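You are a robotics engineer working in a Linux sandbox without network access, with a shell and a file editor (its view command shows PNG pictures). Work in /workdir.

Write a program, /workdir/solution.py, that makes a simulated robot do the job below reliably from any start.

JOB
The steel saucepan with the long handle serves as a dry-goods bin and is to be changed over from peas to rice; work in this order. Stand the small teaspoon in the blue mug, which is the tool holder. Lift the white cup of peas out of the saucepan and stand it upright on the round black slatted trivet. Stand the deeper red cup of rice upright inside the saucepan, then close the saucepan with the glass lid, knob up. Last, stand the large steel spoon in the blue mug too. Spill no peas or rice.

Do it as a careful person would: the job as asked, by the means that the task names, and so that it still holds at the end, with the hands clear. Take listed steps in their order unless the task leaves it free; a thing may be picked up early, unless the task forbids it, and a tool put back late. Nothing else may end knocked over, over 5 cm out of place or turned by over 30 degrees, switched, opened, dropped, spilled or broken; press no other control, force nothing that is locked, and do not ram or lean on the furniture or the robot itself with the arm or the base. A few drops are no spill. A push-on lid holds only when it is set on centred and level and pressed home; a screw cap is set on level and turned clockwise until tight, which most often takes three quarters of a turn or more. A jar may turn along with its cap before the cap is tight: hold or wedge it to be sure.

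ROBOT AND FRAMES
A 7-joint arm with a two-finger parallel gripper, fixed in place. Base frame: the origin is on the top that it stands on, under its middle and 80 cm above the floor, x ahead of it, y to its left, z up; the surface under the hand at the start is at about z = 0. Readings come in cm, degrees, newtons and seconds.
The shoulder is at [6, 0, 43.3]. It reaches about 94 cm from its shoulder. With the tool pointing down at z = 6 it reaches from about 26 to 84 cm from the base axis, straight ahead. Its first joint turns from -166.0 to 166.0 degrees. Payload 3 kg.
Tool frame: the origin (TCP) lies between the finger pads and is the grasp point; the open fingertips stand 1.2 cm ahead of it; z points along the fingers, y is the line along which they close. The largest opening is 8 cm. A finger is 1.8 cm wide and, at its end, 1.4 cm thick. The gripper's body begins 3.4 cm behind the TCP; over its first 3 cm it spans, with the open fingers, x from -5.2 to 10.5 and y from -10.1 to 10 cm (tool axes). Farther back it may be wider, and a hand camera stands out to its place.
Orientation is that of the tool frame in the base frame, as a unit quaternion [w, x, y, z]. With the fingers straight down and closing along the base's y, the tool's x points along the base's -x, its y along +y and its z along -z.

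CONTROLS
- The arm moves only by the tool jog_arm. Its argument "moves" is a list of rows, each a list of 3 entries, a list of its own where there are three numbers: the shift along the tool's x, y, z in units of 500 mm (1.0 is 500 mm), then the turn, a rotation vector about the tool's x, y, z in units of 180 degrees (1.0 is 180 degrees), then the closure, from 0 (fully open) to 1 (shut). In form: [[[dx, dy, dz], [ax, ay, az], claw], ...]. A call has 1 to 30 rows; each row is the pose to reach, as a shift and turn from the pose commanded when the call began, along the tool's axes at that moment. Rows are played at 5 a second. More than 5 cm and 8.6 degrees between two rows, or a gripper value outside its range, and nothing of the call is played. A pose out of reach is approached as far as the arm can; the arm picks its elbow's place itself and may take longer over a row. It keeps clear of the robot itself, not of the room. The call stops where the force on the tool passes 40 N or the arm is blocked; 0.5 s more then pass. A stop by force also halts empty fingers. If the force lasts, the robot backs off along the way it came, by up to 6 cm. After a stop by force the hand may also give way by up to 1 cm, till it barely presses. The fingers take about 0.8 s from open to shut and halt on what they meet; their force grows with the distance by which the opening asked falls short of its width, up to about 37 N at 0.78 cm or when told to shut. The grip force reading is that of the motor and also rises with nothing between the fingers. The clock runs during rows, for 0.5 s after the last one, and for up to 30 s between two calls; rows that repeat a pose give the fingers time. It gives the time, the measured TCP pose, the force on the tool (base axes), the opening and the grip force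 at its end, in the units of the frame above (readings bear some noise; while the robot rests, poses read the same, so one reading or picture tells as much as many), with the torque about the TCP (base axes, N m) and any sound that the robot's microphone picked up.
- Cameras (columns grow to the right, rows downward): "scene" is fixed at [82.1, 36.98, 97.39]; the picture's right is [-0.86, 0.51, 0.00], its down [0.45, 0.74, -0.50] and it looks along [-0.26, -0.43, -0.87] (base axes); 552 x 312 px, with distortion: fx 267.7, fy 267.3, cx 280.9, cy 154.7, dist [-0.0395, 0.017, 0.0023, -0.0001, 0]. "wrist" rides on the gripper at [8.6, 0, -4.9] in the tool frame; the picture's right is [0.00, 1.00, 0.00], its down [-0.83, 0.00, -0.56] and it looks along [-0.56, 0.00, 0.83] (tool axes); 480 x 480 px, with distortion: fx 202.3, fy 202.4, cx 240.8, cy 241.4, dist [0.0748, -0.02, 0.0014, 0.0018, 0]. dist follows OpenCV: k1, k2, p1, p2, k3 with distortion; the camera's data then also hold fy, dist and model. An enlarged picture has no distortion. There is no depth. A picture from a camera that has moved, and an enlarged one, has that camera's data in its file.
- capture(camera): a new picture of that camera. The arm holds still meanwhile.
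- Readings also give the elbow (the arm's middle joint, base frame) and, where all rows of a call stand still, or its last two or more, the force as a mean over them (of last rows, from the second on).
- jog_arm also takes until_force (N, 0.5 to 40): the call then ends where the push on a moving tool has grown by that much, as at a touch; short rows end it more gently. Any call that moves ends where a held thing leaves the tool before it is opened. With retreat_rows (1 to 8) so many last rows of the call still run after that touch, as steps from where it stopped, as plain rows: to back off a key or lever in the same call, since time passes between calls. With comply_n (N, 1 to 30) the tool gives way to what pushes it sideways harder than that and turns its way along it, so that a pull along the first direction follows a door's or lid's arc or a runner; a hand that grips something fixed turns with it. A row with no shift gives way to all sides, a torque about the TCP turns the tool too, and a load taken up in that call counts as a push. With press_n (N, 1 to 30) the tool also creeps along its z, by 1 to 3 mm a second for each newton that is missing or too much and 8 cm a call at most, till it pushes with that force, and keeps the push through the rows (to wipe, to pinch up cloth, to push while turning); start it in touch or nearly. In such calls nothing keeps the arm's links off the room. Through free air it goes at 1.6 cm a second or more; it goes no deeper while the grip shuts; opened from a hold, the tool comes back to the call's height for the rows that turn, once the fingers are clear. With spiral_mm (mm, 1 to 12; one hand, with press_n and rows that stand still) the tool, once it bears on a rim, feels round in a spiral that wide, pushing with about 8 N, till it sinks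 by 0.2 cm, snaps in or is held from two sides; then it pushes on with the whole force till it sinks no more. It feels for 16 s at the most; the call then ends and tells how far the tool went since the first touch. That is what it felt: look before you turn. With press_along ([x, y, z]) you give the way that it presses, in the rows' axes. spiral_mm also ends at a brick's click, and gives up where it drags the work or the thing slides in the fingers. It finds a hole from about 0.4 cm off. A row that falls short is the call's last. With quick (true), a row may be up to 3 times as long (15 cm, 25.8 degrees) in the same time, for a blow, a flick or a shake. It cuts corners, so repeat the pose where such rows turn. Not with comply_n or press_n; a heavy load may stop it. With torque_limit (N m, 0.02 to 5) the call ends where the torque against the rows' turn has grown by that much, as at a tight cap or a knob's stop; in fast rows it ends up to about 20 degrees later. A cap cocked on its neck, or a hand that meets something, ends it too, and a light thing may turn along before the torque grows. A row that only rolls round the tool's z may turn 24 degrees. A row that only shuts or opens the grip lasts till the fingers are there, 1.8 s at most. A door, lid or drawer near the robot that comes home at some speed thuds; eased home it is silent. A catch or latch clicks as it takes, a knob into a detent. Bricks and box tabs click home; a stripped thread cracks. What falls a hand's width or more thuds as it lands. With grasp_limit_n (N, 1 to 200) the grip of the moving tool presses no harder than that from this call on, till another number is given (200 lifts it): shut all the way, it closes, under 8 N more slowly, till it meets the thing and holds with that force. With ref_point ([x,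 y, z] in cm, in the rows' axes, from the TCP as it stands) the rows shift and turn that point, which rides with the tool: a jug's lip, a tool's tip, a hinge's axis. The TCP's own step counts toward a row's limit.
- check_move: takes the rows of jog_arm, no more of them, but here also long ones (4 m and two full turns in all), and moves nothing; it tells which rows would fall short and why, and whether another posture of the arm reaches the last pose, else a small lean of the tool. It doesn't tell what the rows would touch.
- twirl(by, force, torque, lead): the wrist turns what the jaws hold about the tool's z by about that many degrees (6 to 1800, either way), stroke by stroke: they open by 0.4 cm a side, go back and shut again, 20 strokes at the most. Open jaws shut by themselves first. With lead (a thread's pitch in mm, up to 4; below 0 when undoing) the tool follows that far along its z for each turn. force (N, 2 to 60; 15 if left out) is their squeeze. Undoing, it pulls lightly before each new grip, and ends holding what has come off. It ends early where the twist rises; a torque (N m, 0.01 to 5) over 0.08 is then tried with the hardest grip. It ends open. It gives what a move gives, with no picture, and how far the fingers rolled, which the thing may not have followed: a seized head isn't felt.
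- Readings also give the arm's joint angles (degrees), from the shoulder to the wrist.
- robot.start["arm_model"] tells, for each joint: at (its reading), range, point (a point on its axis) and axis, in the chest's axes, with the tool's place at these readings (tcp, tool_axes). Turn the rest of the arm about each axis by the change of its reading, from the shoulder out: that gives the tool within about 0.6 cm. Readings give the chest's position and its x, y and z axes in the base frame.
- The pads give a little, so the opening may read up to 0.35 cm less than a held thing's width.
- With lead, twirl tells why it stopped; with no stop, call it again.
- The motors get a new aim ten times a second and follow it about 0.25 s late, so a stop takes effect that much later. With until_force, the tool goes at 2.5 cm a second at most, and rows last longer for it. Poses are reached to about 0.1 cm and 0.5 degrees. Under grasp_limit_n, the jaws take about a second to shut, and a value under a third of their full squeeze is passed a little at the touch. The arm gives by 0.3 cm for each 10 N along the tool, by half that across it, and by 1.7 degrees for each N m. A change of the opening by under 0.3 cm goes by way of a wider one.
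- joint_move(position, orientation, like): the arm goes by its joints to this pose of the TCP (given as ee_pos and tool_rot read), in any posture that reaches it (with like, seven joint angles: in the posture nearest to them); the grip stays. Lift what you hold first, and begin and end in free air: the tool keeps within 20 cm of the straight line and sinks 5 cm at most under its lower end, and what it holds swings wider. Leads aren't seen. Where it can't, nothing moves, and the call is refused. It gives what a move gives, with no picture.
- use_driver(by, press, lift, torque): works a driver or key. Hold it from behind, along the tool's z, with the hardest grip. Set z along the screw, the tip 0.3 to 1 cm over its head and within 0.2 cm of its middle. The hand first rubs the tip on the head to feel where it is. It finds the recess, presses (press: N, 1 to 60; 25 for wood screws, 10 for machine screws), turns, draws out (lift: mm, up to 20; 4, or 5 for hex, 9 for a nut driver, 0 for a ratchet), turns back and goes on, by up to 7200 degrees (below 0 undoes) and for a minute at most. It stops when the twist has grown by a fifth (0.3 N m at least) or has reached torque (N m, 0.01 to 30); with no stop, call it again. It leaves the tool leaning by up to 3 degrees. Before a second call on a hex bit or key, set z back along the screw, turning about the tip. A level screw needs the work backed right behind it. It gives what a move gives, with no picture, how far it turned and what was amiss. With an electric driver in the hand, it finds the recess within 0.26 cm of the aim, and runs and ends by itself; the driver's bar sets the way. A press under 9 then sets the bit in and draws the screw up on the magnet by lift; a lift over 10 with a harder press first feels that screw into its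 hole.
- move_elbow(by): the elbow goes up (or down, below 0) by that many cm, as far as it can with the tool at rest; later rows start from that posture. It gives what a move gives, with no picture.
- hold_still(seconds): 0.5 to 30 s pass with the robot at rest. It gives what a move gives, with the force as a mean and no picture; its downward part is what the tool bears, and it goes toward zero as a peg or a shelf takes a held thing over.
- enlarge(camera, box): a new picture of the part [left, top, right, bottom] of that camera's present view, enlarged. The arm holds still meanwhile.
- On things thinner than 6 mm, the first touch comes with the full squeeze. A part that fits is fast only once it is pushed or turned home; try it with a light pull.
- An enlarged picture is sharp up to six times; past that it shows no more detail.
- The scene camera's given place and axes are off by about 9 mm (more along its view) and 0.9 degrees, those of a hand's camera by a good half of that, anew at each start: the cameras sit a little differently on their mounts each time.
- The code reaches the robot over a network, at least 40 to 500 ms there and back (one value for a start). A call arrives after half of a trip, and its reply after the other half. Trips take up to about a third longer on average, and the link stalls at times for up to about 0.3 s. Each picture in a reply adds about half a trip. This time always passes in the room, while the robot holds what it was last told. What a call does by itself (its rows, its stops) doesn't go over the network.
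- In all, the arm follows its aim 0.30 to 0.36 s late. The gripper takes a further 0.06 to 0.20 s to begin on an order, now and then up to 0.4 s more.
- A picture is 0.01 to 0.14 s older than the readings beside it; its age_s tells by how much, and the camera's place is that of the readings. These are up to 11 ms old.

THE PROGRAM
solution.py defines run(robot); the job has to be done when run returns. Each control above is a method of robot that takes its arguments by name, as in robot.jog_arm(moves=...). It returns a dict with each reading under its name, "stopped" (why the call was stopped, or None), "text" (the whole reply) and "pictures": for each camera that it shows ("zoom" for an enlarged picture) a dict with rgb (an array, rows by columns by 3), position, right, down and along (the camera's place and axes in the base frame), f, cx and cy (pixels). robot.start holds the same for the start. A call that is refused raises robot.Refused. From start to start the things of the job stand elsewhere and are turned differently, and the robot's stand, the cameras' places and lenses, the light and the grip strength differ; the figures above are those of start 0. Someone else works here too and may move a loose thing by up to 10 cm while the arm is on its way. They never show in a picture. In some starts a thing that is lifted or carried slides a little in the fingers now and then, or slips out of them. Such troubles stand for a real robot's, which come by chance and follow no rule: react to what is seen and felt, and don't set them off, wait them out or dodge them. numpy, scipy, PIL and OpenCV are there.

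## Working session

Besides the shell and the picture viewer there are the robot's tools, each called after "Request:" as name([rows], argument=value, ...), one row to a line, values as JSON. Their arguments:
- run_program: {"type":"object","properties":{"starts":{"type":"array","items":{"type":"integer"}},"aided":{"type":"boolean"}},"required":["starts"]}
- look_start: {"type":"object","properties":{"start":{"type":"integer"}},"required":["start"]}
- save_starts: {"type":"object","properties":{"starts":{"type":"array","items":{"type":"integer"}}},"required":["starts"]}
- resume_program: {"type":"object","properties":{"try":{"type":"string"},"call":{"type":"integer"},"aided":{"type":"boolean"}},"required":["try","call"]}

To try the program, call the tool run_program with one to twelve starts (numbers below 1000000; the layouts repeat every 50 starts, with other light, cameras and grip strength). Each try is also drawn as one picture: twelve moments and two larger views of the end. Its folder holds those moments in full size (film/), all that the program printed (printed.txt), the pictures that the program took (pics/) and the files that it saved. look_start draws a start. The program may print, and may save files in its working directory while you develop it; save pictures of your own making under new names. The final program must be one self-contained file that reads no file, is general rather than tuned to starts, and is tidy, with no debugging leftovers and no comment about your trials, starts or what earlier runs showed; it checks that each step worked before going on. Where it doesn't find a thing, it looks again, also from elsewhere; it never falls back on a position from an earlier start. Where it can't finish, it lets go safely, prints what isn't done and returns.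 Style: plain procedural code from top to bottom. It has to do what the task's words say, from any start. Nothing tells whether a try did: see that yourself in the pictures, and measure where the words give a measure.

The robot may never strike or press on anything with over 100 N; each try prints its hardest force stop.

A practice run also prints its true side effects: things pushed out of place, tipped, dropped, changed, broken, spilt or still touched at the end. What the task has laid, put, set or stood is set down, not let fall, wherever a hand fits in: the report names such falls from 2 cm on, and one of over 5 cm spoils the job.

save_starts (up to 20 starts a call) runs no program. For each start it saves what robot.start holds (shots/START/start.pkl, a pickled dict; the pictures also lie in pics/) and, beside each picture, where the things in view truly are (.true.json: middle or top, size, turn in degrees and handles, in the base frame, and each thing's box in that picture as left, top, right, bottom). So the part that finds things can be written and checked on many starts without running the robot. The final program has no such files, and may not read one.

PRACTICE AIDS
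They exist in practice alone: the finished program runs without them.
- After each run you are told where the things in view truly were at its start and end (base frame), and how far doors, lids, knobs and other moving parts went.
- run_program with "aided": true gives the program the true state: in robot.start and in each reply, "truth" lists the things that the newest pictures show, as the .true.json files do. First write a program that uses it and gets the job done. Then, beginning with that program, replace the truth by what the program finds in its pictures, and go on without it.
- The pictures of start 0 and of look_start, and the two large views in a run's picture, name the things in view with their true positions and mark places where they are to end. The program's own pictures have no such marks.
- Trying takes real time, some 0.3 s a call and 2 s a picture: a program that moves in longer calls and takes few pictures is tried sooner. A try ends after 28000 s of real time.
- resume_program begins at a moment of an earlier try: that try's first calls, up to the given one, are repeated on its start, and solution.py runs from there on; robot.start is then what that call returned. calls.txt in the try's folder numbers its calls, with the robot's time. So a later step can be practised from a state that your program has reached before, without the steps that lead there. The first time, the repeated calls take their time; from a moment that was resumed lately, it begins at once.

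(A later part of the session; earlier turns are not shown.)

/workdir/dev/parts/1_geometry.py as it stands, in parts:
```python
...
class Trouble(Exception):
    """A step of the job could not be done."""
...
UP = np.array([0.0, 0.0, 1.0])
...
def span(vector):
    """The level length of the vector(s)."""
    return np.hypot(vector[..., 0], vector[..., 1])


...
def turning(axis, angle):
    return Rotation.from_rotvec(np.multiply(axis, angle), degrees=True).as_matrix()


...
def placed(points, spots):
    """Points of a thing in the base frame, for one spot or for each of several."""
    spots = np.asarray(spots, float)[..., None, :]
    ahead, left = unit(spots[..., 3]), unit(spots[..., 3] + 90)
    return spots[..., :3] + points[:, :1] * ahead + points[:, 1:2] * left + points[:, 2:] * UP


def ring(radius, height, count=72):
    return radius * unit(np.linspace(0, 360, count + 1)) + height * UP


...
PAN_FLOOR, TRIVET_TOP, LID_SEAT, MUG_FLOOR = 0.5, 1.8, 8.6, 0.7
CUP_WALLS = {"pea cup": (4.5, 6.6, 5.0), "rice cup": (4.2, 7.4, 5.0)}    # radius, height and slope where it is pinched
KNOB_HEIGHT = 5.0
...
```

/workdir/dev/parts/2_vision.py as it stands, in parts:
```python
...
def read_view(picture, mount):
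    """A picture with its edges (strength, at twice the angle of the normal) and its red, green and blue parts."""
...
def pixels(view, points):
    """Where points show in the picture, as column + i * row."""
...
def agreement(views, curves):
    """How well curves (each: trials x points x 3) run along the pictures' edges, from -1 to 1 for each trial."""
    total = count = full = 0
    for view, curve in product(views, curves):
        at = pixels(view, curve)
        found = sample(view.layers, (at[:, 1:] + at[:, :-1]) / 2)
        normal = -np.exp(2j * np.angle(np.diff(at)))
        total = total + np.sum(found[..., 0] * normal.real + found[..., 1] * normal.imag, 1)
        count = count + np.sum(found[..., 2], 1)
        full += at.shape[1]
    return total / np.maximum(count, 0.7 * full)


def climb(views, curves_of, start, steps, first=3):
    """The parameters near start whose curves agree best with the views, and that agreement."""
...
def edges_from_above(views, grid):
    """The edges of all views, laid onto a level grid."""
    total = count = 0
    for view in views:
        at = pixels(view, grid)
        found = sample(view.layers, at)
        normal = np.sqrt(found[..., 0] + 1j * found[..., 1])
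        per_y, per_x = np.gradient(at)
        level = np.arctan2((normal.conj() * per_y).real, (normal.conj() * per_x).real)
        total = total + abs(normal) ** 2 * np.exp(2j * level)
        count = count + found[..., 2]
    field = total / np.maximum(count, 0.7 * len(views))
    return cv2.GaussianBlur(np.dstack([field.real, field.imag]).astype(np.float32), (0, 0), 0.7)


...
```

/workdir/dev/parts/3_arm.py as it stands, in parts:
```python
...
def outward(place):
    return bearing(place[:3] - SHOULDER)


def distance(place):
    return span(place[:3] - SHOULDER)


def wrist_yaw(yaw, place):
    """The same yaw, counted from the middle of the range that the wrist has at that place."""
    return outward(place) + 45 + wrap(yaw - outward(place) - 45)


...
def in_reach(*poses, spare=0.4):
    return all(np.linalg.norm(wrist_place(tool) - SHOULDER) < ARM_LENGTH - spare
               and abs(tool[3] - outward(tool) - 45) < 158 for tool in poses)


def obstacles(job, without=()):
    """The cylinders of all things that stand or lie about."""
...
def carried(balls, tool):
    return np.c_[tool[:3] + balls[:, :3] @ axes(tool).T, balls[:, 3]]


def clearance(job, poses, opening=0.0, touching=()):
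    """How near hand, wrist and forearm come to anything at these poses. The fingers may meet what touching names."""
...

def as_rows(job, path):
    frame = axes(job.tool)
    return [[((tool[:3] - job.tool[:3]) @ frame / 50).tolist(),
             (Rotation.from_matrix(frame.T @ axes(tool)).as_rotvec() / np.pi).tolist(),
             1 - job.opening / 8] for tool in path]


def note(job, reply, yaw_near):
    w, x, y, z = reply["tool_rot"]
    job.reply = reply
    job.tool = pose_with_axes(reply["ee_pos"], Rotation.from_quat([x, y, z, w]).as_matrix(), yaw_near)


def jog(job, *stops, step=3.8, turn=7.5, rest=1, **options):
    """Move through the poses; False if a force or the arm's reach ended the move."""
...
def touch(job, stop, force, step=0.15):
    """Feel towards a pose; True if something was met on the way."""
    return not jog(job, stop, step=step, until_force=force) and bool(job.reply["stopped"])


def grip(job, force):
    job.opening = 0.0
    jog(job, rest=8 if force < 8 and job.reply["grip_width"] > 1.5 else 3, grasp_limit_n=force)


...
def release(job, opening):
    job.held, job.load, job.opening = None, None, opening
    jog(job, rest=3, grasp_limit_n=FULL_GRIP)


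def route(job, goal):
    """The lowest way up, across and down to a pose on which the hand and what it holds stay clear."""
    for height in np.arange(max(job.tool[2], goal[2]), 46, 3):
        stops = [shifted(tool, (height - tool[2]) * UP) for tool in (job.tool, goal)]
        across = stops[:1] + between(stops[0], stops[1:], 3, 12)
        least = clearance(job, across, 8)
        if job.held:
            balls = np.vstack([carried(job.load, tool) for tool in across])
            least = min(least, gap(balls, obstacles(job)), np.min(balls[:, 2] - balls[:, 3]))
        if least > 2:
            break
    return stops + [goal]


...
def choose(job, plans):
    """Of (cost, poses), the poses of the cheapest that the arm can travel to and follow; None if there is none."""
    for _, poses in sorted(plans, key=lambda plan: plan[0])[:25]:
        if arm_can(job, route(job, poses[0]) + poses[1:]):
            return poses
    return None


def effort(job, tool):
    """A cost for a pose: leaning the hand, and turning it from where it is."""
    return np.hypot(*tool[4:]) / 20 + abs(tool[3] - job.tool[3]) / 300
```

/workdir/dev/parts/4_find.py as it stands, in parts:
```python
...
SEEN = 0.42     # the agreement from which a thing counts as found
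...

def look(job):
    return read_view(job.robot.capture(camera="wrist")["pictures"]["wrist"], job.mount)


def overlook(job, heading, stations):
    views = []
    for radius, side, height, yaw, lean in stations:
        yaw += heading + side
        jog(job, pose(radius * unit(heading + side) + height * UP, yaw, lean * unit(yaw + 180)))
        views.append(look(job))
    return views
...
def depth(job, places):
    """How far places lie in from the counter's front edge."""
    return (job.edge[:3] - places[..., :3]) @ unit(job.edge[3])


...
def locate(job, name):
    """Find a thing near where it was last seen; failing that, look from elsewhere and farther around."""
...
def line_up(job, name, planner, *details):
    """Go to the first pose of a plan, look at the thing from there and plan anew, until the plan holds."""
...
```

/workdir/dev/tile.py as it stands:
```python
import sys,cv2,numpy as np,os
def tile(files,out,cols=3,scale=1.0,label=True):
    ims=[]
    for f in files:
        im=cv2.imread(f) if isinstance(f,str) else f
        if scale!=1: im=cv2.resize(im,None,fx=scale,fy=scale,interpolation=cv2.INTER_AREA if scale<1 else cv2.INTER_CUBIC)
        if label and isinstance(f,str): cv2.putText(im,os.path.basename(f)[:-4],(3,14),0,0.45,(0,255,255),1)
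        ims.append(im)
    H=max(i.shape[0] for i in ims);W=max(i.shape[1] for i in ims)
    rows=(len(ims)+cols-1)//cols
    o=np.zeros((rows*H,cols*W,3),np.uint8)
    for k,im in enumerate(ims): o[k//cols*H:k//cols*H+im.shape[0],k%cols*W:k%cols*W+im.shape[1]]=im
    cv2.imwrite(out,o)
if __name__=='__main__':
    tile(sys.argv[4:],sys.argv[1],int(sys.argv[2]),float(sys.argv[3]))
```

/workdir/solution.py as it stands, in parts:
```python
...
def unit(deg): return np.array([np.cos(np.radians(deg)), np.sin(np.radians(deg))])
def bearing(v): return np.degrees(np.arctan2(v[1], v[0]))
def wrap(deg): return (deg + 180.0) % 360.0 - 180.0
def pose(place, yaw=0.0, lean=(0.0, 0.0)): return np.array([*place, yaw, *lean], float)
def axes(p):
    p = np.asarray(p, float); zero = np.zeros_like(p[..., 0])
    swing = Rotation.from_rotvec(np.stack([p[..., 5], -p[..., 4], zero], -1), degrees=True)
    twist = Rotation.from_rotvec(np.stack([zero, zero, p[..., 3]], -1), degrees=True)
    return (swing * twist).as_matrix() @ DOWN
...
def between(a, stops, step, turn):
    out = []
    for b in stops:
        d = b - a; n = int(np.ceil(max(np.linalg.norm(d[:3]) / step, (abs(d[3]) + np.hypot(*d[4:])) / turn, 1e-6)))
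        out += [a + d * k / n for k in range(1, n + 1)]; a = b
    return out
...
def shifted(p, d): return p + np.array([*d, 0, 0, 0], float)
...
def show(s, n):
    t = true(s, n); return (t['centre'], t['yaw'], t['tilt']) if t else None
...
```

```bash
cd /workdir; python3 - <<'E'
p='dev/parts/4_find.py';s=open(p).read()
s=s.replace('''def look(job):
    return read_view(job.robot.capture(camera="wrist")["pictures"]["wrist"], job.mount)
''','''def look(job):
    """A view of the hand camera, without the parts that the fingers or a held cup hide."""
    view = read_view(job.robot.capture(camera="wrist")["pictures"]["wrist"], job.mount)
    finger = np.array([(x, job.reply["grip_width"] / 2 + y, z, 0) for x in (-1.1, 1.1)
                       for y, z in ((-0.1, 1.3), (1.6, 1.3), (-0.1, -3), (3, -3))])
    for balls in [finger, finger * [1, -1, 1, 1]] + ([job.load] if job.held in CUP_WALLS else []):
        at = pixels(view, carried(balls, job.tool)[:, :3])
        cv2.fillConvexPoly(view.layers, cv2.convexHull(np.int32([at.real, at.imag]).T.copy()), 0)
    return view
''')
open(p,'w').write(s)
p='dev/parts/2_vision.py';s=open(p).read()
s=s.replace("0.7 * full","0.6 * full").replace("0.7 * len(views)","0.6 * len(views)")
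open(p,'w').write(s)
E
cat > dev/parts/5_skills.py <<'E'


# ---------------------------------------------------------------- cups and lid: take and set down

HOVER = 10 * UP


def lower(job, goal):
    """Go down into a narrow place, and stop at anything that is in the way."""
    if not jog(job, goal, step=1.5, until_force=5):
        raise Trouble("something is in the hand's way")


def front_bias(job, tool):
    """A cost for a hand that reaches in behind the things, where the stove and the kitchen's other things stand."""
    return depth(job, carried(HAND, tool)).max() / 10


def plan_cup_pinch(job, name):
    radius, height, slope = CUP_WALLS[name]
    plans = []
    for side, flip in product(job.edge[3] + np.arange(-60, 61, 15), (-90, 90)):
        place = job.spots[name][:3] + radius * unit(side) + height * UP
        tool = pose(place, wrist_yaw(side + flip, place), -slope * unit(side))
        if in_reach(tool):
            room = clearance(job, [tool], 2.2, [name, "saucepan"] if name == "pea cup" else [name])
            towards_lid = -unit(tool[3]) @ unit(bearing(job.spots["lid"] - job.spots["trivet"]))
            if room > 0.2:
                plans.append((front_bias(job, tool) - min(room, 2) - towards_lid, [shifted(tool, HOVER), tool]))
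    return choose(job, plans)


def plan_knob_grasp(job):
    place = job.spots["lid"][:3] + KNOB_HEIGHT * UP
    plans = []
    for yaw, lean in product(outward(place) + np.arange(-90, 181, 30), (0, 12, 22, 30, 36, 42)):
        tool = pose(place, yaw, -lean * unit(yaw))
        if in_reach(tool) and clearance(job, [tool], 7, ["lid"]) > 0.6:
            plans.append((effort(job, tool), [shifted(tool, HOVER), tool]))
    return choose(job, plans)


def take(job, name, poses, opening):
    """Close on a cup or on the lid at the last of the poses, and lift it a little."""
    job.opening = opening
    go(job, poses[0], rest=3, grasp_limit_n=FULL_GRIP)
    lower(job, poses[-1])
    grip(job, FULL_GRIP)
    top, radius = BULK[name][0, 2:]
    hull = placed(np.vstack([ring(radius, 0, 24), ring(radius, top, 24)]), job.spots[name])
    job.held, job.grasp = name, (poses[-1], job.spots[name])
    job.load = np.c_[(hull - poses[-1][:3]) @ axes(poses[-1]), np.zeros(len(hull))]
    go(job, shifted(job.tool, 2 * UP), step=0.5)


def plan_set_down(job, support, height, above):
    """Poses that stand the held thing, as level as it was taken, at that height over the middle of the support."""
    grasp, spot = job.grasp
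    plans = []
    for swing in range(-180, 180, 15):
        turn = turning(UP, swing)
        place = job.spots[support][:3] + height * UP + turn @ (grasp[:3] - spot[:3])
        tool = pose(place, wrist_yaw(grasp[3] + swing, place), turn[:2, :2] @ grasp[4:])
        room = clearance(job, [tool], job.reply["grip_width"] + 2, [support, "rice cup"]) if in_reach(tool) else 0
        if room > 0.2:
            cost = effort(job, tool) + front_bias(job, tool) / 3 - min(room, 2) + max(0, 30 - span(place)) / 5
            plans.append((cost, [shifted(tool, above * UP), tool]))
    return choose(job, plans)


def set_down(job, support, height, above, opening):
    name = job.held
    hover, goal = line_up(job, support, plan_set_down, support, height, above)
    go(job, hover)
    lower(job, shifted(goal, 1.5 * UP))
    if not touch(job, shifted(goal, -1.2 * UP), 4):
        raise Trouble(f"the {support} is not under the {name}")
    job.spots[name] = np.r_[job.spots[support][:2], height, 0]
    release(job, opening)
    go(job, shifted(job.tool, 4 * UP), step=1)
    job.opening = 8.0
    go(job, shifted(job.tool, 8 * UP))


def stands_on(job, name, support, height, within):
    return span(job.spots[name] - job.spots[support]) < within and job.spots[name][2] == height


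def move_cup(job, name, support, height, above):
    if job.held != name:
        take(job, name, line_up(job, name, plan_cup_pinch, name), 2.2)
    set_down(job, support, height, above, 2.0)
    locate(job, name)
    if not stands_on(job, name, support, height, 3.5):
        raise Trouble(f"the {name} does not stand in the middle of the {support}")


# ---------------------------------------------------------------- sliding things along the counter


def fingertip_pose(point, yaw, lean):
    """The pose, camera up by the lean, in which the lowest edge of the fingertips is at a point."""
    tool = pose(point, yaw, -lean * unit(yaw))
    return shifted(tool, -axes(tool) @ [-0.9 * np.sign(lean), 0, FINGERTIP])


def drag(job, poses, force):
    """Press the shut fingertips onto a thing at the second pose, and slide it to the third."""
    hover, start, end = poses
    job.opening = 0.0
    go(job, hover, rest=3, grasp_limit_n=FULL_GRIP)
    lower(job, shifted(start, 1.5 * UP))
    if touch(job, shifted(start, -1.0 * UP), 2):
        press = dict(press_n=force, press_along=(-UP @ axes(job.tool)).tolist())
        jog(job, rest=5, **press)
        jog(job, shifted(end, (job.tool[2] - end[2]) * UP), step=0.6, turn=2.5, rest=2, **press)
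    go(job, shifted(job.tool, 3 * UP), step=1)
    job.opening = 8.0
    go(job, shifted(job.tool, 8 * UP))


def plan_lid_drag(job):
    lid = job.spots["lid"]
    plans = []
    for aside, lean, goal in product((0, -15, 15, -30, 30), (30, 36, 42), (81, 83, 84.5)):
        pull = outward(lid) + 180 + aside
        shift = (distance(lid) - goal) / np.cos(np.radians(aside)) * unit(pull)
        start = fingertip_pose(lid[:3] + 8.45 * unit(pull) + 1.15 * UP, wrist_yaw(pull - aside / 2, lid), lean)
        slide = between(start, [shifted(start, shift)], 2, 8)
        rims = np.array([(*(lid[:3] + tool[:3] - start[:3]), 9) for tool in slide])
        if distance(lid) > goal and in_reach(start) and 7 < depth(job, rims[-1]) < 18.5:
            room = clearance(job, [start] + slide, 0, ["lid"])
            crowded = max(0, 0.5 - gap(rims, obstacles(job, ["lid"])))
            if room > 0.3:
                cost = abs(aside) / 15 + lean / 12 + goal / 3 + 3 * crowded
                plans.append((cost, [shifted(start, HOVER), start, slide[-1]]))
    return choose(job, plans)


# ---------------------------------------------------------------- spoons

PINCH = 1.4     # how far from its end the handle is pinched
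PINCH_AHEAD = 1.1    # how far ahead of the tool's origin it then lies


def pinch_plans(job, name, spot, sides, margin=0.0):
    """Plans to pinch the handle's end, with the bowl on the camera's side of the hand (1) or on the other (-1)."""
    place = placed(np.array([[PINCH - 9.5 * SPOON_SCALE[name], 0, FINGERTIP]]), spot)[0]
    plans = []
    for rank, side in enumerate(sides):
        tool = pose(place, wrist_yaw(spot[3] + 90 + 90 * side, place))
        swung = [pose(place, tool[3] + way * 8 * margin) for way in (-1, 1)]
        if in_reach(*swung, spare=0.4 + margin) and depth(job, place) > 1.5 + margin:
            room = clearance(job, [tool], 2.4, [name])
            if room > 0.5 + margin / 2:
                plans.append((rank - min(room, 3) / 2, [shifted(tool, HOVER), tool]))
    return plans


def plan_pinch(job, name, sides):
    return choose(job, pinch_plans(job, name, job.spots[name], sides))


def spoon_room(job, name, spot):
    """How near a spoon lying at that spot comes to other things or to the edges of the free strip of the counter."""
    balls = np.c_[placed(BULK[name][:, :3] * [1, 1, 0], spot), BULK[name][:, 3]]
    inward = depth(job, balls)
    return min(gap(balls, obstacles(job, [name])), inward.min() - 1, 25 - inward.max())


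def plan_spoon_drag(job, name, sides):
    """The shortest slide that brings a spoon to where its handle's end can be pinched."""
    spot, scale = job.spots[name], SPOON_SCALE[name]
    least = min(0.6, spoon_room(job, name, spot) - 0.2)
    slides = sorted(product(range(-26, 13, 2), range(-14, 15, 2), (0, -25, 25, -50, 50), PRESS_POINTS),
                    key=lambda slide: np.hypot(*slide[:2]) + abs(slide[2]) / 6 + 4 * PRESS_POINTS.index(slide[3]))
    for ahead, left, turn, (along, height) in slides:
        shift = ahead * unit(outward(spot)) + left * unit(outward(spot) + 90)
        point = placed(np.array([[along * scale, 0, height * scale]]), spot)[0]
        stages = [np.r_[point * [1, 1, 0] + part * shift - along * scale * unit(spot[3] + part * turn), spot[3] + part * turn]
                  for part in np.linspace(1, 0.1, 10)]
        if (depth(job, point) < 2 or spoon_room(job, name, stages[0]) < 1 or not pinch_plans(job, name, stages[0], sides, 1.5)
                or any(spoon_room(job, name, stage) < least for stage in stages)):
            continue
        plans = []
        for yaw, lean in product(outward(point) + np.arange(-90, 196, 15), (0, 20, 32)):
            start, end = fingertip_pose(point, yaw, lean), fingertip_pose(point + shift, yaw + turn, lean)
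            if in_reach(start, end):
                room = clearance(job, [start] + between(start, [end], 4, 15), 0, [name])
                if room > 0.5:
                    plans.append((effort(job, start) - min(room, 2), [shifted(start, HOVER), start, end]))
        poses = choose(job, plans)
        if poses:
            return poses
    return None


PRESS_POINTS = [(6.2, 0.7), (-6.5, 0.3)]    # along the spoon, and height: in the bowl or on the handle


def held_points(job, points, hinges):
    """Points of the held spoon in the tool frame; a hinge is its angle from level and the place of the pinch."""
    hinges = np.asarray(hinges, float)[..., None, :]
    along, above = points[:, 0] + 9.5 * SPOON_SCALE[job.held] - hinges[..., 1], points[:, 2] - 0.1
    cos, sin = np.cos(np.radians(hinges[..., 0])), np.sin(np.radians(hinges[..., 0]))
    return np.stack(np.broadcast_arrays(job.side * (along * cos + above * sin), points[:, 1],
                                        PINCH_AHEAD + along * sin - above * cos), -1)


def set_hinge(job, hinge):
    job.hinge = hinge
    job.load = np.c_[held_points(job, BULK[job.held][:, :3] * [1, 1, 0.5], hinge), BULK[job.held][:, 3]]


def measure_hinge(job, view):
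    """See how the spoon sits in the fingers."""
    edge, frame = OUTLINES[job.held][0][15:-15], axes(job.tool)
    hinge, score = climb([view], lambda hinges: [job.tool[:3] + held_points(job, edge, hinges) @ frame.T],
                         job.hinge, (1.5, 0.12), 14)
    if score > SEEN:
        set_hinge(job, hinge)
    return score > SEEN


def take_spoon(job, name, sides, angle):
    """Pinch the handle's end so lightly that the spoon swings in the fingers, raise it to that angle and hold it so."""
    for _ in range(4):
        if plan_pinch(job, name, sides):
            break
        drag(job, line_up(job, name, plan_spoon_drag, name, sides), 4)
        locate(job, name)
    hover, low = line_up(job, name, plan_pinch, name, sides)
    job.opening = 2.4
    go(job, hover, rest=3, grasp_limit_n=FULL_GRIP)
    lower(job, shifted(low, 0.8 * UP))
    touch(job, shifted(low, -0.6 * UP), 2)
    grip(job, 1.5)
    job.held, job.side = name, 1 if abs(wrap(low[3] - job.spots[name][3])) > 90 else -1
    set_hinge(job, [angle, PINCH])
    rise = held_points(job, OUTLINES[name][0], job.hinge)[:, 2].max() - PINCH_AHEAD
    go(job, shifted(job.tool, rise * UP), step=0.8, rest=3)
    grip(job, FULL_GRIP)


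def plan_into_mug(job, aside):
    """Poses that lower the held spoon into the mug, its tip aside of the middle (outwards) and its handle leaning back."""
    mug = job.spots["mug"]
    tip = held_points(job, SPOON_SIDE[-1:] * SPOON_SCALE[job.held], job.hinge)[0]
    slant = np.degrees(np.arctan2(abs(tip[0]), tip[2] - PINCH_AHEAD))
    plans = []
    for swing, tilt in product(range(-90, 91, 15), (4, 8, 12, 16)):
        heading = outward(mug) + swing
        tool = pose(mug, wrist_yaw(heading + 90 - 90 * job.side, mug), (slant + tilt) * unit(heading))
        tool[:3] += aside * unit(heading) + MUG_FLOOR * UP - axes(tool) @ tip
        if in_reach(tool, shifted(tool, -0.6 * UP)) and clearance(job, [tool], 3, ["mug"]) > 0.5:
            above = 11 + 5 * len(job.in_mug)
            plans.append((abs(swing) / 30 + abs(tilt - 7) / 4, [shifted(tool, above * UP), tool]))
    return choose(job, plans)


def stand_spoon(job, name, aside):
    if job.held != name:
        take_spoon(job, name, (-1, 1), 66)
    line_up(job, "mug", plan_into_mug, aside)
    measure_hinge(job, look(job))
    poses = plan_into_mug(job, aside)
    if poses is None:
        raise Trouble("the hand finds no way to the mug")
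    go(job, poses[0])
    touch(job, shifted(poses[1], -0.6 * UP), 2, 0.5)
    if job.tool[2] > poses[1][2] + 1.5:
        raise Trouble(f"the {name} does not go down into the mug")
    release(job, 3.0)
    job.in_mug.append(name)
    del job.spots[name]
    go(job, shifted(job.tool, -4 * axes(job.tool)[:, 2]), step=1)
    job.opening = 8.0
    go(job, shifted(job.tool, 6 * UP))
    locate(job, "mug")
E
cat > dev/parts/7_run.py <<'E'


# ---------------------------------------------------------------- the job


def close_saucepan(job):
    if job.held != "lid":
        fetch_lid(job)
        take(job, "lid", line_up(job, "lid", plan_knob_grasp), 7.0)
    set_down(job, "saucepan", LID_SEAT, 5, 7.0)
    locate(job, "lid")
    if not stands_on(job, "lid", "saucepan", LID_SEAT, 0.7):
        raise Trouble("the lid does not sit squarely on the saucepan")


def fetch_lid(job):
    for _ in range(4):
        if plan_knob_grasp(job):
            return
        drag(job, line_up(job, "lid", plan_lid_drag), 10)
        locate(job, "lid")


def back_off(job):
    jog(job, shifted(job.tool, 6 * UP), step=1.5)
    if not job.held:
        job.opening = 8.0
        jog(job, shifted(job.tool, 6 * UP), grasp_limit_n=FULL_GRIP)


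def carry_out(job, step, *details):
    for tries_left in (3, 2, 1, 0):
        try:
            return step(job, *details)
        except Trouble as trouble:
            if not tries_left:
                raise
            print(f"Trying again: {trouble}.")
            back_off(job)


def run(robot):
    job = SimpleNamespace(robot=robot, mount=np.zeros(6), spots={}, in_mug=[], held=None, load=None, opening=8.0)
    joints = robot.start["joint angles"]
    note(job, robot.start, joints[0] + joints[2] - joints[6])
    steps = [("looking over the counter", survey),
             ("teaspoon into the mug", stand_spoon, "teaspoon", -1.2),
             ("pea cup onto the trivet", move_cup, "pea cup", "trivet", TRIVET_TOP, 5),
             ("rice cup into the saucepan", move_cup, "rice cup", "saucepan", PAN_FLOOR, 11),
             ("lid onto the saucepan", close_saucepan),
             ("large spoon into the mug", stand_spoon, "large spoon", 1.0)]
    try:
        while steps:
            carry_out(job, *steps[0][1:])
            steps.pop(0)
    except (Trouble, robot.Refused) as trouble:
        print(f"Stopped: {trouble}. Not done: {', '.join(step[0] for step in steps)}.")
E
cat > dev/log.py <<'E'


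# ======== development wrapper (not part of the final program)
import sys as _sys, time as _time, json as _json
_LOG = open("log.txt", "w"); _T = {}; _N = [0]
def L(*a):
    print(*a, file=_LOG, flush=True)
def _r(v, n=1): return np.round(np.asarray(v, float), n).tolist()
class _Spy:
    def __init__(s, robot): s._r = robot; s.start = robot.start; s.Refused = robot.Refused
    def __getattr__(s, name):
        f = getattr(s._r, name)
        def call(**k):
            r = f(**k); _N[0] += 1
            fr = _sys._getframe(1); chain = []
            while fr and len(chain) < 5: chain.append(fr.f_code.co_name); fr = fr.f_back
            chain = [c for c in chain if c not in ('jog', 'go', 'carry_out', '_run', 'run', 'w')]
            if name == 'check_move':
                if "every row is in reach" not in r['text']: L(_N[0], 'check', chain[2:3], r['text'][:170].replace('\n', ' '))
                return r
            ch = []
            for t in r.get('truth', []):
                if t['name'] in ('teaspoon', 'spoon', 'mug', 'cup of peas', 'cup of rice', 'saucepan', 'saucepan lid', 'trivet'):
                    v = (t['centre'], t['yaw'], t['tilt'])
                    o = _T.get(t['name'])
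                    if o is None or np.abs(np.subtract(o[0], v[0])).max() > .15 or abs(o[2] - v[2]) > 1: ch.append(f"{t['name']}{v}".replace(' ', '')); _T[t['name']] = v
            if name == 'jog_arm':
                L(_N[0], '<'.join(chain[:2]), {a: b for a, b in k.items() if a not in ('moves', 'press_along')} or '', _r(r['ee_pos'], 2), 'F', _r(r['contact_force']), 'w', r['grip_width'], r['stopped'] or '', 'OOR' if 'out of reach' in r['text'] else '', [l for l in r['text'].split('\n') if 'sound' in l or 'heard' in l] or '', *ch)
            else: L(_N[0], name, *ch)
            return r
        return call
def _wrap(name, show):
    f = globals()[name]
    def w(*a, **k):
        t = _time.time(); r = f(*a, **k); L('   *', name, show(a, r), '%.1fs' % (_time.time() - t)); return r
    globals()[name] = w
_wrap('search', lambda a, r: (a[1], _r(r[0], 2), round(float(r[1]), 2)))
_wrap('read_survey', lambda a, r: (r, _r(a[0].mount, 2), _r(a[0].edge)))
_wrap('measure_hinge', lambda a, r: (bool(r), _r(a[0].hinge, 2)))
for _n in [n for n in list(globals()) if n.startswith('plan_')]:
    _wrap(_n, lambda a, r: r and [_r(p) for p in r[1:]] if isinstance(r, list) else r)
_run = run
def run(robot):
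    _run(_Spy(robot))
E
cat > dev/build.sh <<'E'
#!/bin/bash
cd /workdir; cat dev/parts/*.py "$@" > solution.py; python3 -m py_compile solution.py && wc -l solution.py
E
chmod +x dev/build.sh; dev/build.sh dev/log.py; python3 -m pyflakes solution.py 2>&1 | head
```

```text
972 solution.py
python3.13: No module named pyflakes
```

Request:
run_program(starts=[1], aided=true)

```text
start 1: the program crashed; ended at 297 s after 266 calls; force stops 0; side effects: none; picture: runs/028_start1/film.png
truly, at the start (base frame, cm): teaspoon middle [76.0, 4.2, 0.7], turned -95.0 degrees; mug middle [75.0, -22.8, 4.8], turned -90.0 degrees; cup of peas middle [57.0, -19.0, 4.3], turned 180.0 degrees; trivet middle [28.5, 0.3, 0.9], turned -131.0 degrees; cup of rice middle [40.6, -30.6, 4.3], turned 171.0 degrees; saucepan middle [57.0, -27.3, 4.9], turned -90.0 degrees; saucepan lid middle [90.8, 0.3, 2.9], turned 12.0 degrees; spoon middle [59.3, 4.5, 0.9], turned 143.0 degrees; aluminium pot middle [15.0, -41.5, 18.4], turned -180.0 degrees; quail egg middle [16.8, -45.9, 20.0], turned 25.0 degrees; quail egg middle [14.6, -44.5, 19.0], turned -111.0 degrees; left burner knob middle [15.0, -18.9, 5.1], turned to 0.0 degrees (shut 0.0, open 160.0); quail egg middle [12.9, -46.3, 20.3], turned -171.0 degrees; skimmer middle [6.3, -38.5, 24.2], turned 149.0 degrees; quail egg middle [12.1, -44.4, 18.3], turned 93.0 degrees; burner cap middle [15.0, -41.5, 10.8], turned 180.0 degrees
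truly, at the end (base frame, cm): teaspoon middle [73.5, -23.4, 7.5], turned 57.0 degrees; mug middle [75.0, -22.8, 4.8], turned -90.0 degrees; cup of peas middle [28.9, 0.0, 5.6], turned -30.0 degrees; trivet middle [28.5, 0.3, 0.9], turned -131.0 degrees; cup of rice middle [56.8, -19.0, 4.8], turned -174.0 degrees; saucepan middle [57.0, -27.3, 4.9], turned -90.0 degrees; saucepan lid middle [90.8, 0.3, 2.9], turned 12.0 degrees; spoon middle [59.3, 4.5, 0.9], turned 143.0 degrees
truly, parts that move: left burner knob turns from 0 (shut) to 160 (open) degrees: 0 at the start, 0 to 0 on the way, 0 at the end; left pot cupboard door turns from 0 (shut) to 108 (open) degrees: 0 at the start, 0 to 0 on the way, 0 at the end; top counter unit drawer slides from 0 (shut) to 475 (open) mm: 0 at the start, 0 to 0 on the way, 0 at the end
Trying again: something is in the hand's way.
Trying again: the hand finds no way to the lid.
Trying again: the hand finds no way to the lid.
Trying again: the hand finds no way to the lid.
Traceback (most recent call last):
  File "solution.py", line 972, in run
    _run(_Spy(robot))
    ~~~~^^^^^^^^^^^^^
  File "solution.py", line 925, in run
    carry_out(job, *steps[0][1:])
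    ~~~~~~~~~^^^^^^^^^^^^^^^^^^^^
  File "solution.py", line 905, in carry_out
    return step(job, *details)
  File "solution.py", line 879, in close_saucepan
    fetch_lid(job)
    ~~~~~~~~~^^^^^
  File "solution.py", line 889, in fetch_lid
    if plan_knob_grasp(job):
       ~~~~~~~~~~~~~~~^^^^^
  File "solution.py", line 963, in w
    t = _time.time(); r = f(*a, **k); L('   *', name, show(a, r), '%.1fs' % (_time.time() - t)); return r
                          ~^^^^^^^^^
  File "solution.py", line 632, in plan_knob_grasp
    return choose(job, plans)
  File "solution.py", line 438, in choose
    if arm_can(job, route(job, poses[0]) + poses[1:]):
                    ~~~~~^^^^^^^^^^^^^^^
  File "solution.py", line 422, in route
    return stops + [goal]
           ^^^^^
UnboundLocalError: cannot access local variable 'stops' where it is not associated with a value
```

```bash
cd /workdir; wc -l dev/parts/*; cut -c1-230 runs/028_start1/log.txt | grep -v ' check ' | head -125; grep ' check ' runs/028_start1/log.txt | cut -c1-220 | head -8
```

```text
  121 dev/parts/1_geometry.py
  153 dev/parts/2_vision.py
  171 dev/parts/3_arm.py
  147 dev/parts/4_find.py
  279 dev/parts/5_skills.py
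   57 dev/parts/7_run.py
  928 total
1 survey  [44.33, -20.01, 42.97] F [0.2, 0.2, -0.5] w 8.01    teaspoon([76.0,4.2,0.7],-95.0,0) mug([75.0,-22.8,4.8],-90.0,0) cupofpeas([57.0,-19.0,4.3],180.0,0) trivet([28.5,0.3,0.9],-131.0,0) cupofrice([40.6,-30.6,4.3],171.0,0) s
2 overlook<survey  [44.46, -17.67, 43.07] F [-0.1, 0.6, -0.1] w 8.01   
3 capture
4 overlook<survey  [57.31, 8.84, 42.17] F [0.5, -0.9, -0.3] w 8.01   
5 capture
6 overlook<survey  [47.76, 5.29, 42.76] F [-0.3, -0.6, -0.1] w 8.01   
7 capture
8 overlook<survey  [47.18, -16.18, 43.25] F [0.0, -0.3, -0.7] w 8.01   
9 capture
10 overlook<survey  [59.32, -18.33, 41.72] F [0.1, 0.5, 0.4] w 8.01   
11 capture
12 overlook<survey  [51.31, -8.15, 42.09] F [-0.1, 0.2, -0.5] w 8.01   
13 capture
14 overlook<survey  [74.18, -1.38, 37.89] F [0.7, 0.8, -0.1] w 8.01   
15 capture
   * search ('trivet', [90.63, 0.15, 0.0, 0.0], 0.61) 0.9s
   * search ('trivet', [28.63, 0.4, 0.0, 0.0], 0.58) 0.7s
   * search ('large spoon', [59.35, 4.57, 0.0, 143.8], 0.57) 4.7s
   * search ('teaspoon', [76.1, 4.15, 0.0, 265.18], 0.61) 9.2s
   * read_survey ([], [-0.28, -0.36, 0.02, -0.21, 0.44, 0.14], [59.7, 13.8, 0.0, 90.2]) 18.0s
   * plan_pinch [[76.6, 9.8, 1.2, 85.2, 0.0, 0.0]] 7.0s
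   * plan_pinch [[76.6, 9.8, 1.2, 85.2, 0.0, 0.0]] 0.8s
20 travel<line_up  [76.34, 9.83, 37.96] F [0.3, 0.1, 0.6] w 8.01   
21 travel<line_up  [76.79, 9.79, 11.1] F [0.2, 0.1, 1.0] w 8.01   
22 capture
   * search ('teaspoon', [75.98, 4.17, 0.0, 265.57], 0.67) 1.4s
   * plan_pinch [[76.4, 9.8, 1.2, -94.4, 0.0, 0.0]] 0.8s
24 travel<line_up  [76.44, 9.79, 11.34] F [1.0, 0.5, -0.5] w 8.01   
25 travel<line_up  [76.39, 9.75, 11.23] F [-0.5, 0.2, -0.1] w 8.01   
26 capture
   * search ('teaspoon', [76.0, 4.02, 0.0, 265.32], 0.73) 1.5s
   * plan_pinch [[76.5, 9.6, 1.2, -94.7, 0.0, 0.0]] 0.7s
28 take_spoon<stand_spoon {'grasp_limit_n': 200} [76.49, 9.71, 11.25] F [0.9, -0.4, 0.6] w 2.45   
29 lower<take_spoon {'until_force': 5} [76.28, 9.61, 1.87] F [0.7, 0.0, -0.4] w 2.45   
30 touch<take_spoon {'until_force': 2} [76.49, 9.61, 1.27] F [0.0, -0.6, 0.6] w 2.43 stopped in row 7: the force on the tool changed by as much as was asked; the commanded pose now lies on the row's line, as far along as the tool 
31 grip<take_spoon {'grasp_limit_n': 1.5} [76.5, 9.6, 1.27] F [0.3, -0.1, 1.0] w 0.91    teaspoon([76.0,4.2,0.7],-95.0,4)
32 take_spoon<stand_spoon  [76.53, 9.58, 12.41] F [0.1, 0.7, 0.2] w 0.91    teaspoon([76.3,6.9,6.1],-95.0,62)
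33 grip<take_spoon {'grasp_limit_n': 200} [76.53, 9.58, 12.4] F [-0.1, 0.5, 0.2] w 0.81   
   * plan_into_mug [[73.1, -24.1, 14.1, -121.9, 19.1, 30.6]] 15.7s
56 travel<line_up  [72.93, -24.04, 25.26] F [1.0, -0.2, 0.0] w 0.81    teaspoon([73.7,-22.7,18.6],58.0,98)
57 capture
   * search ('mug', [75.02, -21.01, 0.0, 0.0], 0.83) 0.0s
   * plan_into_mug [[73.1, -24.1, 14.1, -121.9, 19.1, 30.6]] 16.6s
80 capture
   * measure_hinge (True, [63.18, -0.1]) 0.0s
   * plan_into_mug [[73.0, -24.3, 15.6, -121.9, 20.3, 32.6]] 17.4s
103 stand_spoon  [73.03, -24.32, 26.54] F [0.0, 0.3, 0.3] w 0.81    teaspoon([74.0,-22.8,19.9],59.0,100)
104 touch<stand_spoon {'until_force': 2} [73.19, -24.23, 16.81] F [0.1, -0.5, 0.4] w 0.81    teaspoon([74.1,-22.7,10.2],59.0,100)
105 touch<stand_spoon {'until_force': 2} [72.95, -24.27, 14.93] F [0.2, -0.2, -0.3] w 0.81    teaspoon([74.0,-22.7,8.3],58.0,101)
106 release<stand_spoon {'grasp_limit_n': 200} [72.95, -24.27, 14.94] F [0.6, -0.1, 0.0] w 3.03    teaspoon([73.5,-23.4,7.5],57.0,107)
107 stand_spoon  [71.58, -26.31, 18.15] F [-0.4, 0.7, 0.5] w 3.03   
108 stand_spoon  [71.69, -26.49, 24.18] F [-0.7, -0.5, 1.3] w 7.99   
109 capture
   * search ('mug', [75.0, -21.11, 0.0, 0.0], 0.82) 0.0s
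   * plan_cup_pinch [[53.1, -16.7, 7.1, -119.8, 4.3, -2.5]] 2.4s
114 travel<line_up  [53.12, -16.45, 16.93] F [-0.5, 0.1, 0.0] w 7.99   
115 capture
   * search ('pea cup', [57.0, -19.13, 0.5, 0.0], 0.75) 0.0s
   * plan_cup_pinch [[53.1, -16.9, 7.1, -119.8, 4.3, -2.5]] 2.2s
120 take<move_cup {'grasp_limit_n': 200} [53.05, -16.94, 17.23] F [0.3, -0.1, 0.0] w 2.22   
121 lower<take {'until_force': 5} [53.05, -17.14, 7.03] F [0.6, -0.8, 0.4] w 2.18 stopped in row 8: the force on the tool changed by as much as was asked; the commanded pose now lies on the row's line, as far along as the tool got
122 back_off  [53.14, -17.22, 13.1] F [0.2, 0.1, 0.3] w 2.19   
123 back_off {'grasp_limit_n': 200} [52.99, -17.22, 19.08] F [0.1, -0.2, -0.4] w 8.0   
   * plan_cup_pinch [[53.1, -16.9, 7.1, -119.8, 4.3, -2.5]] 2.5s
128 travel<line_up  [53.09, -16.9, 17.08] F [0.2, 0.8, -0.8] w 8.0   
129 capture
   * search ('pea cup', [57.02, -19.13, 0.5, 0.0], 0.77) 0.0s
   * plan_cup_pinch [[53.1, -16.9, 7.1, -119.8, 4.3, -2.5]] 2.9s
134 take<move_cup {'grasp_limit_n': 200} [53.11, -16.91, 17.07] F [-0.6, -0.7, -0.4] w 2.16   
135 lower<take {'until_force': 5} [53.13, -16.84, 7.18] F [0.4, 0.0, -0.5] w 2.16   
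136 grip<take {'grasp_limit_n': 200} [53.22, -16.9, 7.37] F [0.6, -0.5, 4.0] w 0.49    cupofpeas([57.0,-19.0,4.3],-180.0,2)
137 take<move_cup  [53.17, -16.8, 9.14] F [0.1, 0.0, -1.0] w 0.46    cupofpeas([56.9,-18.8,5.9],-180.0,4)
   * plan_set_down [[30.9, -3.5, 8.4, 30.2, -2.5, 4.3]] 2.0s
140 travel<line_up  [35.99, -6.38, 19.36] F [0.4, -0.4, -2.0] w 0.45    cupofpeas([36.3,-2.3,16.0],-64.0,6)
141 travel<line_up  [30.87, -3.49, 13.33] F [-0.1, -0.3, -1.5] w 0.43    cupofpeas([28.8,0.2,10.2],-30.0,4)
142 capture
   * search ('trivet', [28.58, 0.34, 0.0, 0.0], 0.6) 0.1s
   * plan_set_down [[30.8, -3.5, 8.4, 30.2, -2.5, 4.3]] 0.6s
144 set_down<move_cup  [30.86, -3.6, 13.39] F [0.2, -0.2, -1.5] w 0.44   
145 lower<set_down {'until_force': 5} [30.77, -3.45, 9.97] F [-0.7, -0.3, -1.1] w 0.44    cupofpeas([28.7,0.2,6.8],-30.0,4)
146 touch<set_down {'until_force': 4} [30.84, -3.6, 8.93] F [-0.7, 0.1, -1.6] w 0.44 stopped in row 10: the force on the tool changed by as much as was asked; the commanded pose now lies on the row's line, as far along as the tool
147 release<set_down {'grasp_limit_n': 200} [30.83, -3.59, 8.88] F [0.2, -0.1, 0.2] w 1.97    cupofpeas([28.9,0.0,5.6],-30.0,0)
148 set_down<move_cup  [30.84, -3.63, 12.88] F [1.3, -1.4, -0.3] w 1.97   
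149 set_down<move_cup  [30.82, -3.56, 20.91] F [0.3, 0.6, 0.5] w 7.93   
150 capture
   * search ('pea cup', [29.01, 0.12, 1.8, 0.0], 0.78) 0.1s
   * plan_cup_pinch [[37.7, -27.5, 7.4, -134.8, 3.5, -3.5]] 0.5s
152 travel<line_up  [36.58, -22.6, 20.76] F [0.6, 1.0, -0.1] w 7.93   
153 travel<line_up  [37.65, -27.59, 17.38] F [0.5, 0.3, 0.5] w 7.93   
154 capture
   * search ('rice cup', [40.55, -30.71, 0.0, 0.0], 0.74) 0.0s
   * plan_cup_pinch [[37.6, -27.8, 7.4, -134.8, 3.5, -3.5]] 0.6s
156 take<move_cup {'grasp_limit_n': 200} [37.5, -27.76, 17.49] F [0.8, -0.4, -0.1] w 2.18   
157 lower<take {'until_force': 5} [37.49, -27.67, 7.24] F [-0.3, -0.4, 0.0] w 2.18   
158 grip<take {'grasp_limit_n': 200} [37.49, -27.65, 7.35] F [0.2, -0.7, 2.4] w 0.38    cupofrice([40.4,-30.5,4.3],169.0,1)
159 take<move_cup  [37.46, -27.67, 9.3] F [-0.1, -0.2, -1.7] w 0.37    cupofrice([40.3,-30.5,6.2],169.0,2)
   * plan_set_down [[53.4, -16.9, 7.9, -119.8, 4.3, -2.5]] 1.3s
161 travel<line_up  [53.56, -16.84, 18.97] F [-0.9, -0.6, -0.2] w 0.37    cupofrice([57.1,-18.8,15.8],-175.0,2)
162 capture
   * search ('saucepan', [57.0, -19.11, 0.0, 0.0], 0.75) 0.0s
   * plan_set_down [[53.4, -17.0, 7.9, -119.8, 4.3, -2.5]] 0.6s
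164 set_down<move_cup  [53.24, -17.0, 18.9] F [0.0, -0.2, -1.5] w 0.37    cupofrice([56.7,-18.9,15.7],-175.0,2)
165 lower<set_down {'until_force': 5} [53.41, -16.96, 9.53] F [0.6, -0.5, -1.5] w 0.37    cupofrice([56.9,-18.9,6.4],-175.0,2)
166 touch<set_down {'until_force': 4} [53.3, -17.15, 7.96] F [0.5, 0.2, -1.2] w 0.37 stopped in row 13: the force on the tool changed by as much as was asked; the commanded pose now lies on the row's line, as far along as the tool
167 release<set_down {'grasp_limit_n': 200} [53.33, -17.15, 7.93] F [-0.5, -0.7, 0.2] w 1.97    cupofrice([56.8,-19.0,4.8],-174.0,0)
168 set_down<move_cup  [53.31, -17.06, 11.94] F [0.5, -0.2, 0.7] w 1.97   
169 set_down<move_cup  [53.25, -17.04, 19.77] F [-0.5, -0.1, -0.4] w 8.0   
170 capture
   * search ('rice cup', [56.75, -19.09, 0.5, 0.0], 0.56) 0.1s
   * plan_knob_grasp None 4.8s
   * plan_lid_drag None 20.7s
201 back_off  [53.27, -17.03, 25.87] F [-0.5, 0.3, 0.8] w 8.0   
202 back_off {'grasp_limit_n': 200} [53.25, -16.98, 32.04] F [1.1, -0.3, -0.7] w 8.0   
   * plan_knob_grasp None 3.6s
   * plan_lid_drag None 18.8s
233 back_off  [53.29, -17.03, 37.95] F [0.3, -0.7, 0.4] w 8.0   
234 back_off {'grasp_limit_n': 200} [53.09, -17.03, 43.87] F [-1.0, 0.1, -0.5] w 8.0   
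   * plan_knob_grasp None 4.0s
   * plan_lid_drag None 17.8s
265 back_off  [53.24, -17.02, 49.78] F [-0.2, -0.2, 0.1] w 8.0   
266 back_off {'grasp_limit_n': 200} [53.17, -16.96, 55.84] F [0.6, -0.1, -0.5] w 8.0   
16 check ['plan_pinch'] would fall short: row 7, 8, 9, 10, 11, 12 (row 7: joint 7 at its end (1 is at the shoulder); short by 0.4 cm and 83.0 degrees; another posture of the arm reaches the last
18 check ['plan_pinch'] would fall short: row 7, 8, 9, 10, 11, 12 (row 7: joint 7 at its end (1 is at the shoulder); short by 0.4 cm and 83.0 degrees; another posture of the arm reaches the last
34 check ['plan_into_mug'] would fall short: row 7, 8, 9 (row 7: joint 7 at its end (1 is at the shoulder); short by 1.0 cm and 84.0 degrees; another posture of the arm reaches the last pose)
35 check ['plan_into_mug'] would fall short: row 7, 8, 9, 10 (row 7: joint 7 at its end (1 is at the shoulder); short by 0.8 cm and 64.0 degrees; another posture of the arm reaches the last pose)
36 check ['plan_into_mug'] would fall short: row 7, 8, 9, 10, 11 (row 7: joint 7 at its end (1 is at the shoulder); short by 1.0 cm and 87.0 degrees; another posture of the arm reaches the last pos
37 check ['plan_into_mug'] would fall short: row 7, 8, 9 (row 7: joint 7 at its end (1 is at the shoulder); short by 0.9 cm and 72.0 degrees; another posture of the arm reaches the last pose)
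38 check ['plan_into_mug'] would fall short: row 7, 8, 9, 10 (row 7: joint 7 at its end (1 is at the shoulder); short by 1.0 cm and 81.0 degrees; another posture of the arm reaches the last pose)
39 check ['plan_into_mug'] would fall short: row 7, 8, 9, 10 (row 7: joint 7 at its end (1 is at the shoulder); short by 0.8 cm and 68.0 degrees; another posture of the arm reaches the last pose)
```

```bash
cd /workdir; ls runs/028_start1/pics | tr '\n' ' '; python3 dev/tile.py dev/a.png 3 1 $(ls runs/028_start1/pics/*wrist.png | sed -n '10p;12p;13p;16p;19p;20p')
```

```text
000_scene.json 000_scene.png 000_wrist.json 000_wrist.png 003_wrist.json 003_wrist.png 006_wrist.json 006_wrist.png 008_wrist.json 008_wrist.png 011_wrist.json 011_wrist.png 014_wrist.json 014_wrist.png 017_wrist.json 017_wrist.png 019_wrist.json 019_wrist.png 028_wrist.json 028_wrist.png 034_wrist.json 034_wrist.png 070_wrist.json 070_wrist.png 094_wrist.json 094_wrist.png 127_wrist.json 127_wrist.png 133_wrist.json 133_wrist.png 149_wrist.json 149_wrist.png 164_wrist.json 164_wrist.png 174_wrist.json 174_wrist.png 179_wrist.json 179_wrist.png 188_wrist.json 188_wrist.png 197_wrist.json 197_wrist.png 
```

View /workdir/dev/a.png

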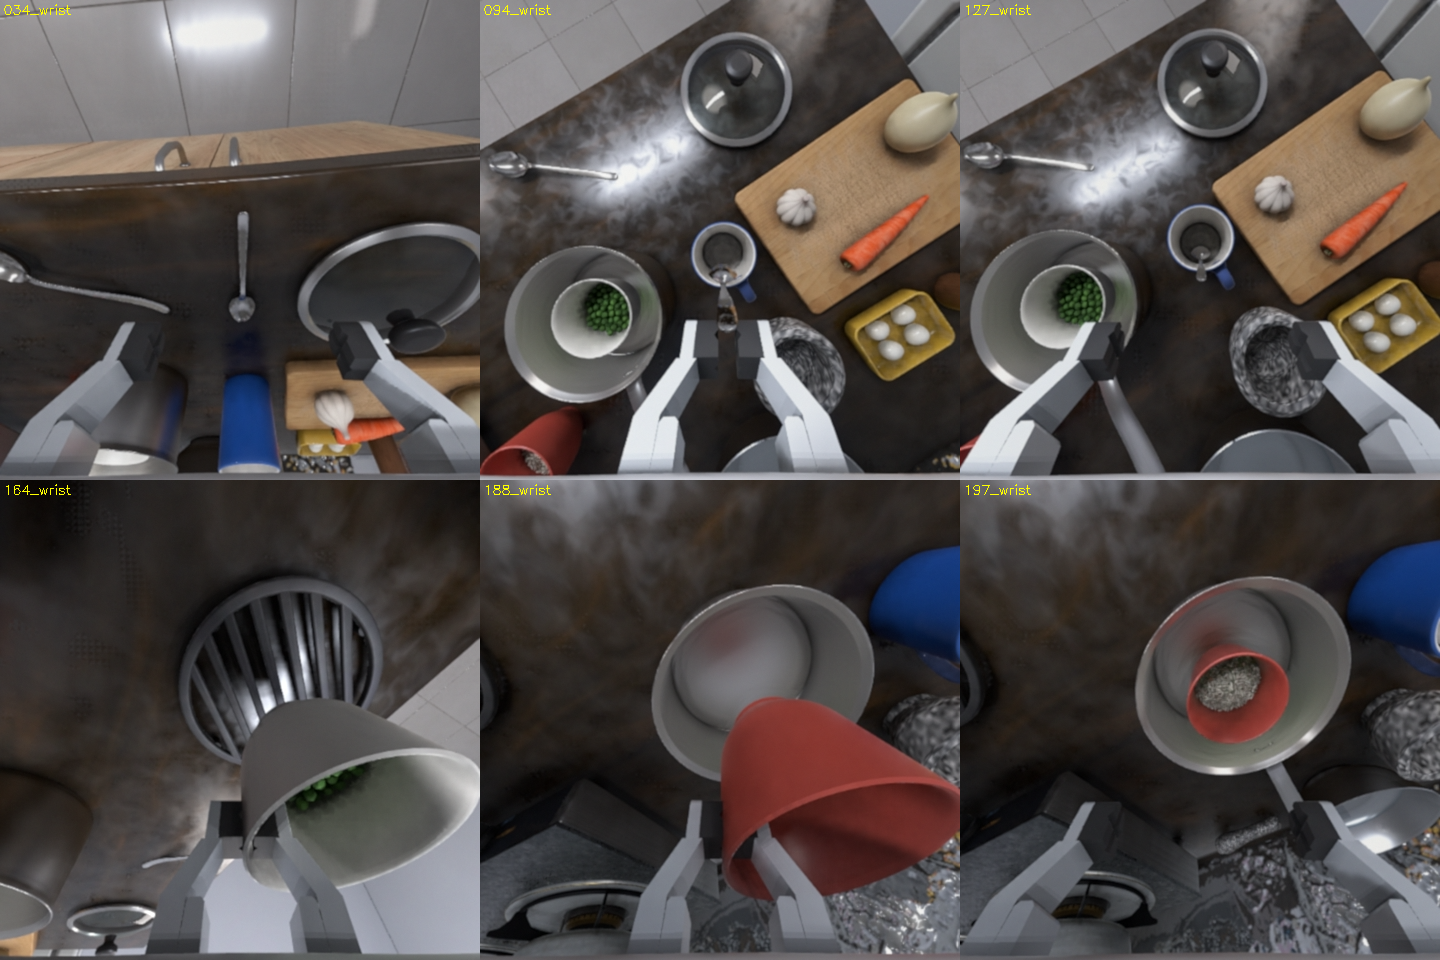

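```bash
cd /workdir
python3 - <<'E'
p='dev/parts/3_arm.py';s=open(p).read()
a=s.index('def as_rows');b=s.index('def note')
s=s[:a]+'''def as_rows(job, path):
    """Poses as rows of a call; the rotation vectors run on past half a turn without a jump."""
    frame, rows, last = axes(job.tool), [], np.zeros(3)
    for tool in path:
        turn = Rotation.from_matrix(frame.T @ axes(tool)).as_rotvec() / np.pi
        last = min(turn, turn * (1 - 2 / max(np.linalg.norm(turn), 1e-6)), key=lambda way: np.linalg.norm(way - last))
        rows.append([((tool[:3] - job.tool[:3]) @ frame / 50).tolist(), last.tolist(), 1 - job.opening / 8])
    return rows


'''+s[b:]
s=s.replace('''    for height in np.arange(max(job.tool[2], goal[2]), 46, 3):
''','''    lowest = max(job.tool[2], goal[2])
    for height in np.arange(lowest, max(lowest, 40) + 1, 3):
''')
open(p,'w').write(s)
p='dev/parts/1_geometry.py';s=open(p).read()
s=s.replace('(4.5, 6.6, 5.0), "rice cup": (4.2, 7.4, 5.0)','(4.5, 6.9, 8.0), "rice cup": (4.2, 7.5, 6.5)')
open(p,'w').write(s)
p='dev/parts/5_skills.py';s=open(p).read()
s=s.replace('''    if not jog(job, goal, step=1.5, until_force=5):
''','''    if not jog(job, goal, step=1.5, until_force=5) and job.tool[2] > goal[2] + 0.5:
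''')
s=s.replace("job.hinge, (1.5, 0.12), 14)","job.hinge, (1.5, 0.1 if job.side > 0 else 0), 14)")
s=s.replace("touch(job, shifted(poses[1], -0.6 * UP), 2, 0.5)","touch(job, shifted(poses[1], -1.5 * UP), 2, 0.5)")
s=s.replace("in_reach(tool, shifted(tool, -0.6 * UP))","in_reach(tool, shifted(tool, -1.5 * UP))")
open(p,'w').write(s)
E
dev/build.sh dev/log.py
```

```text
976 solution.py
```

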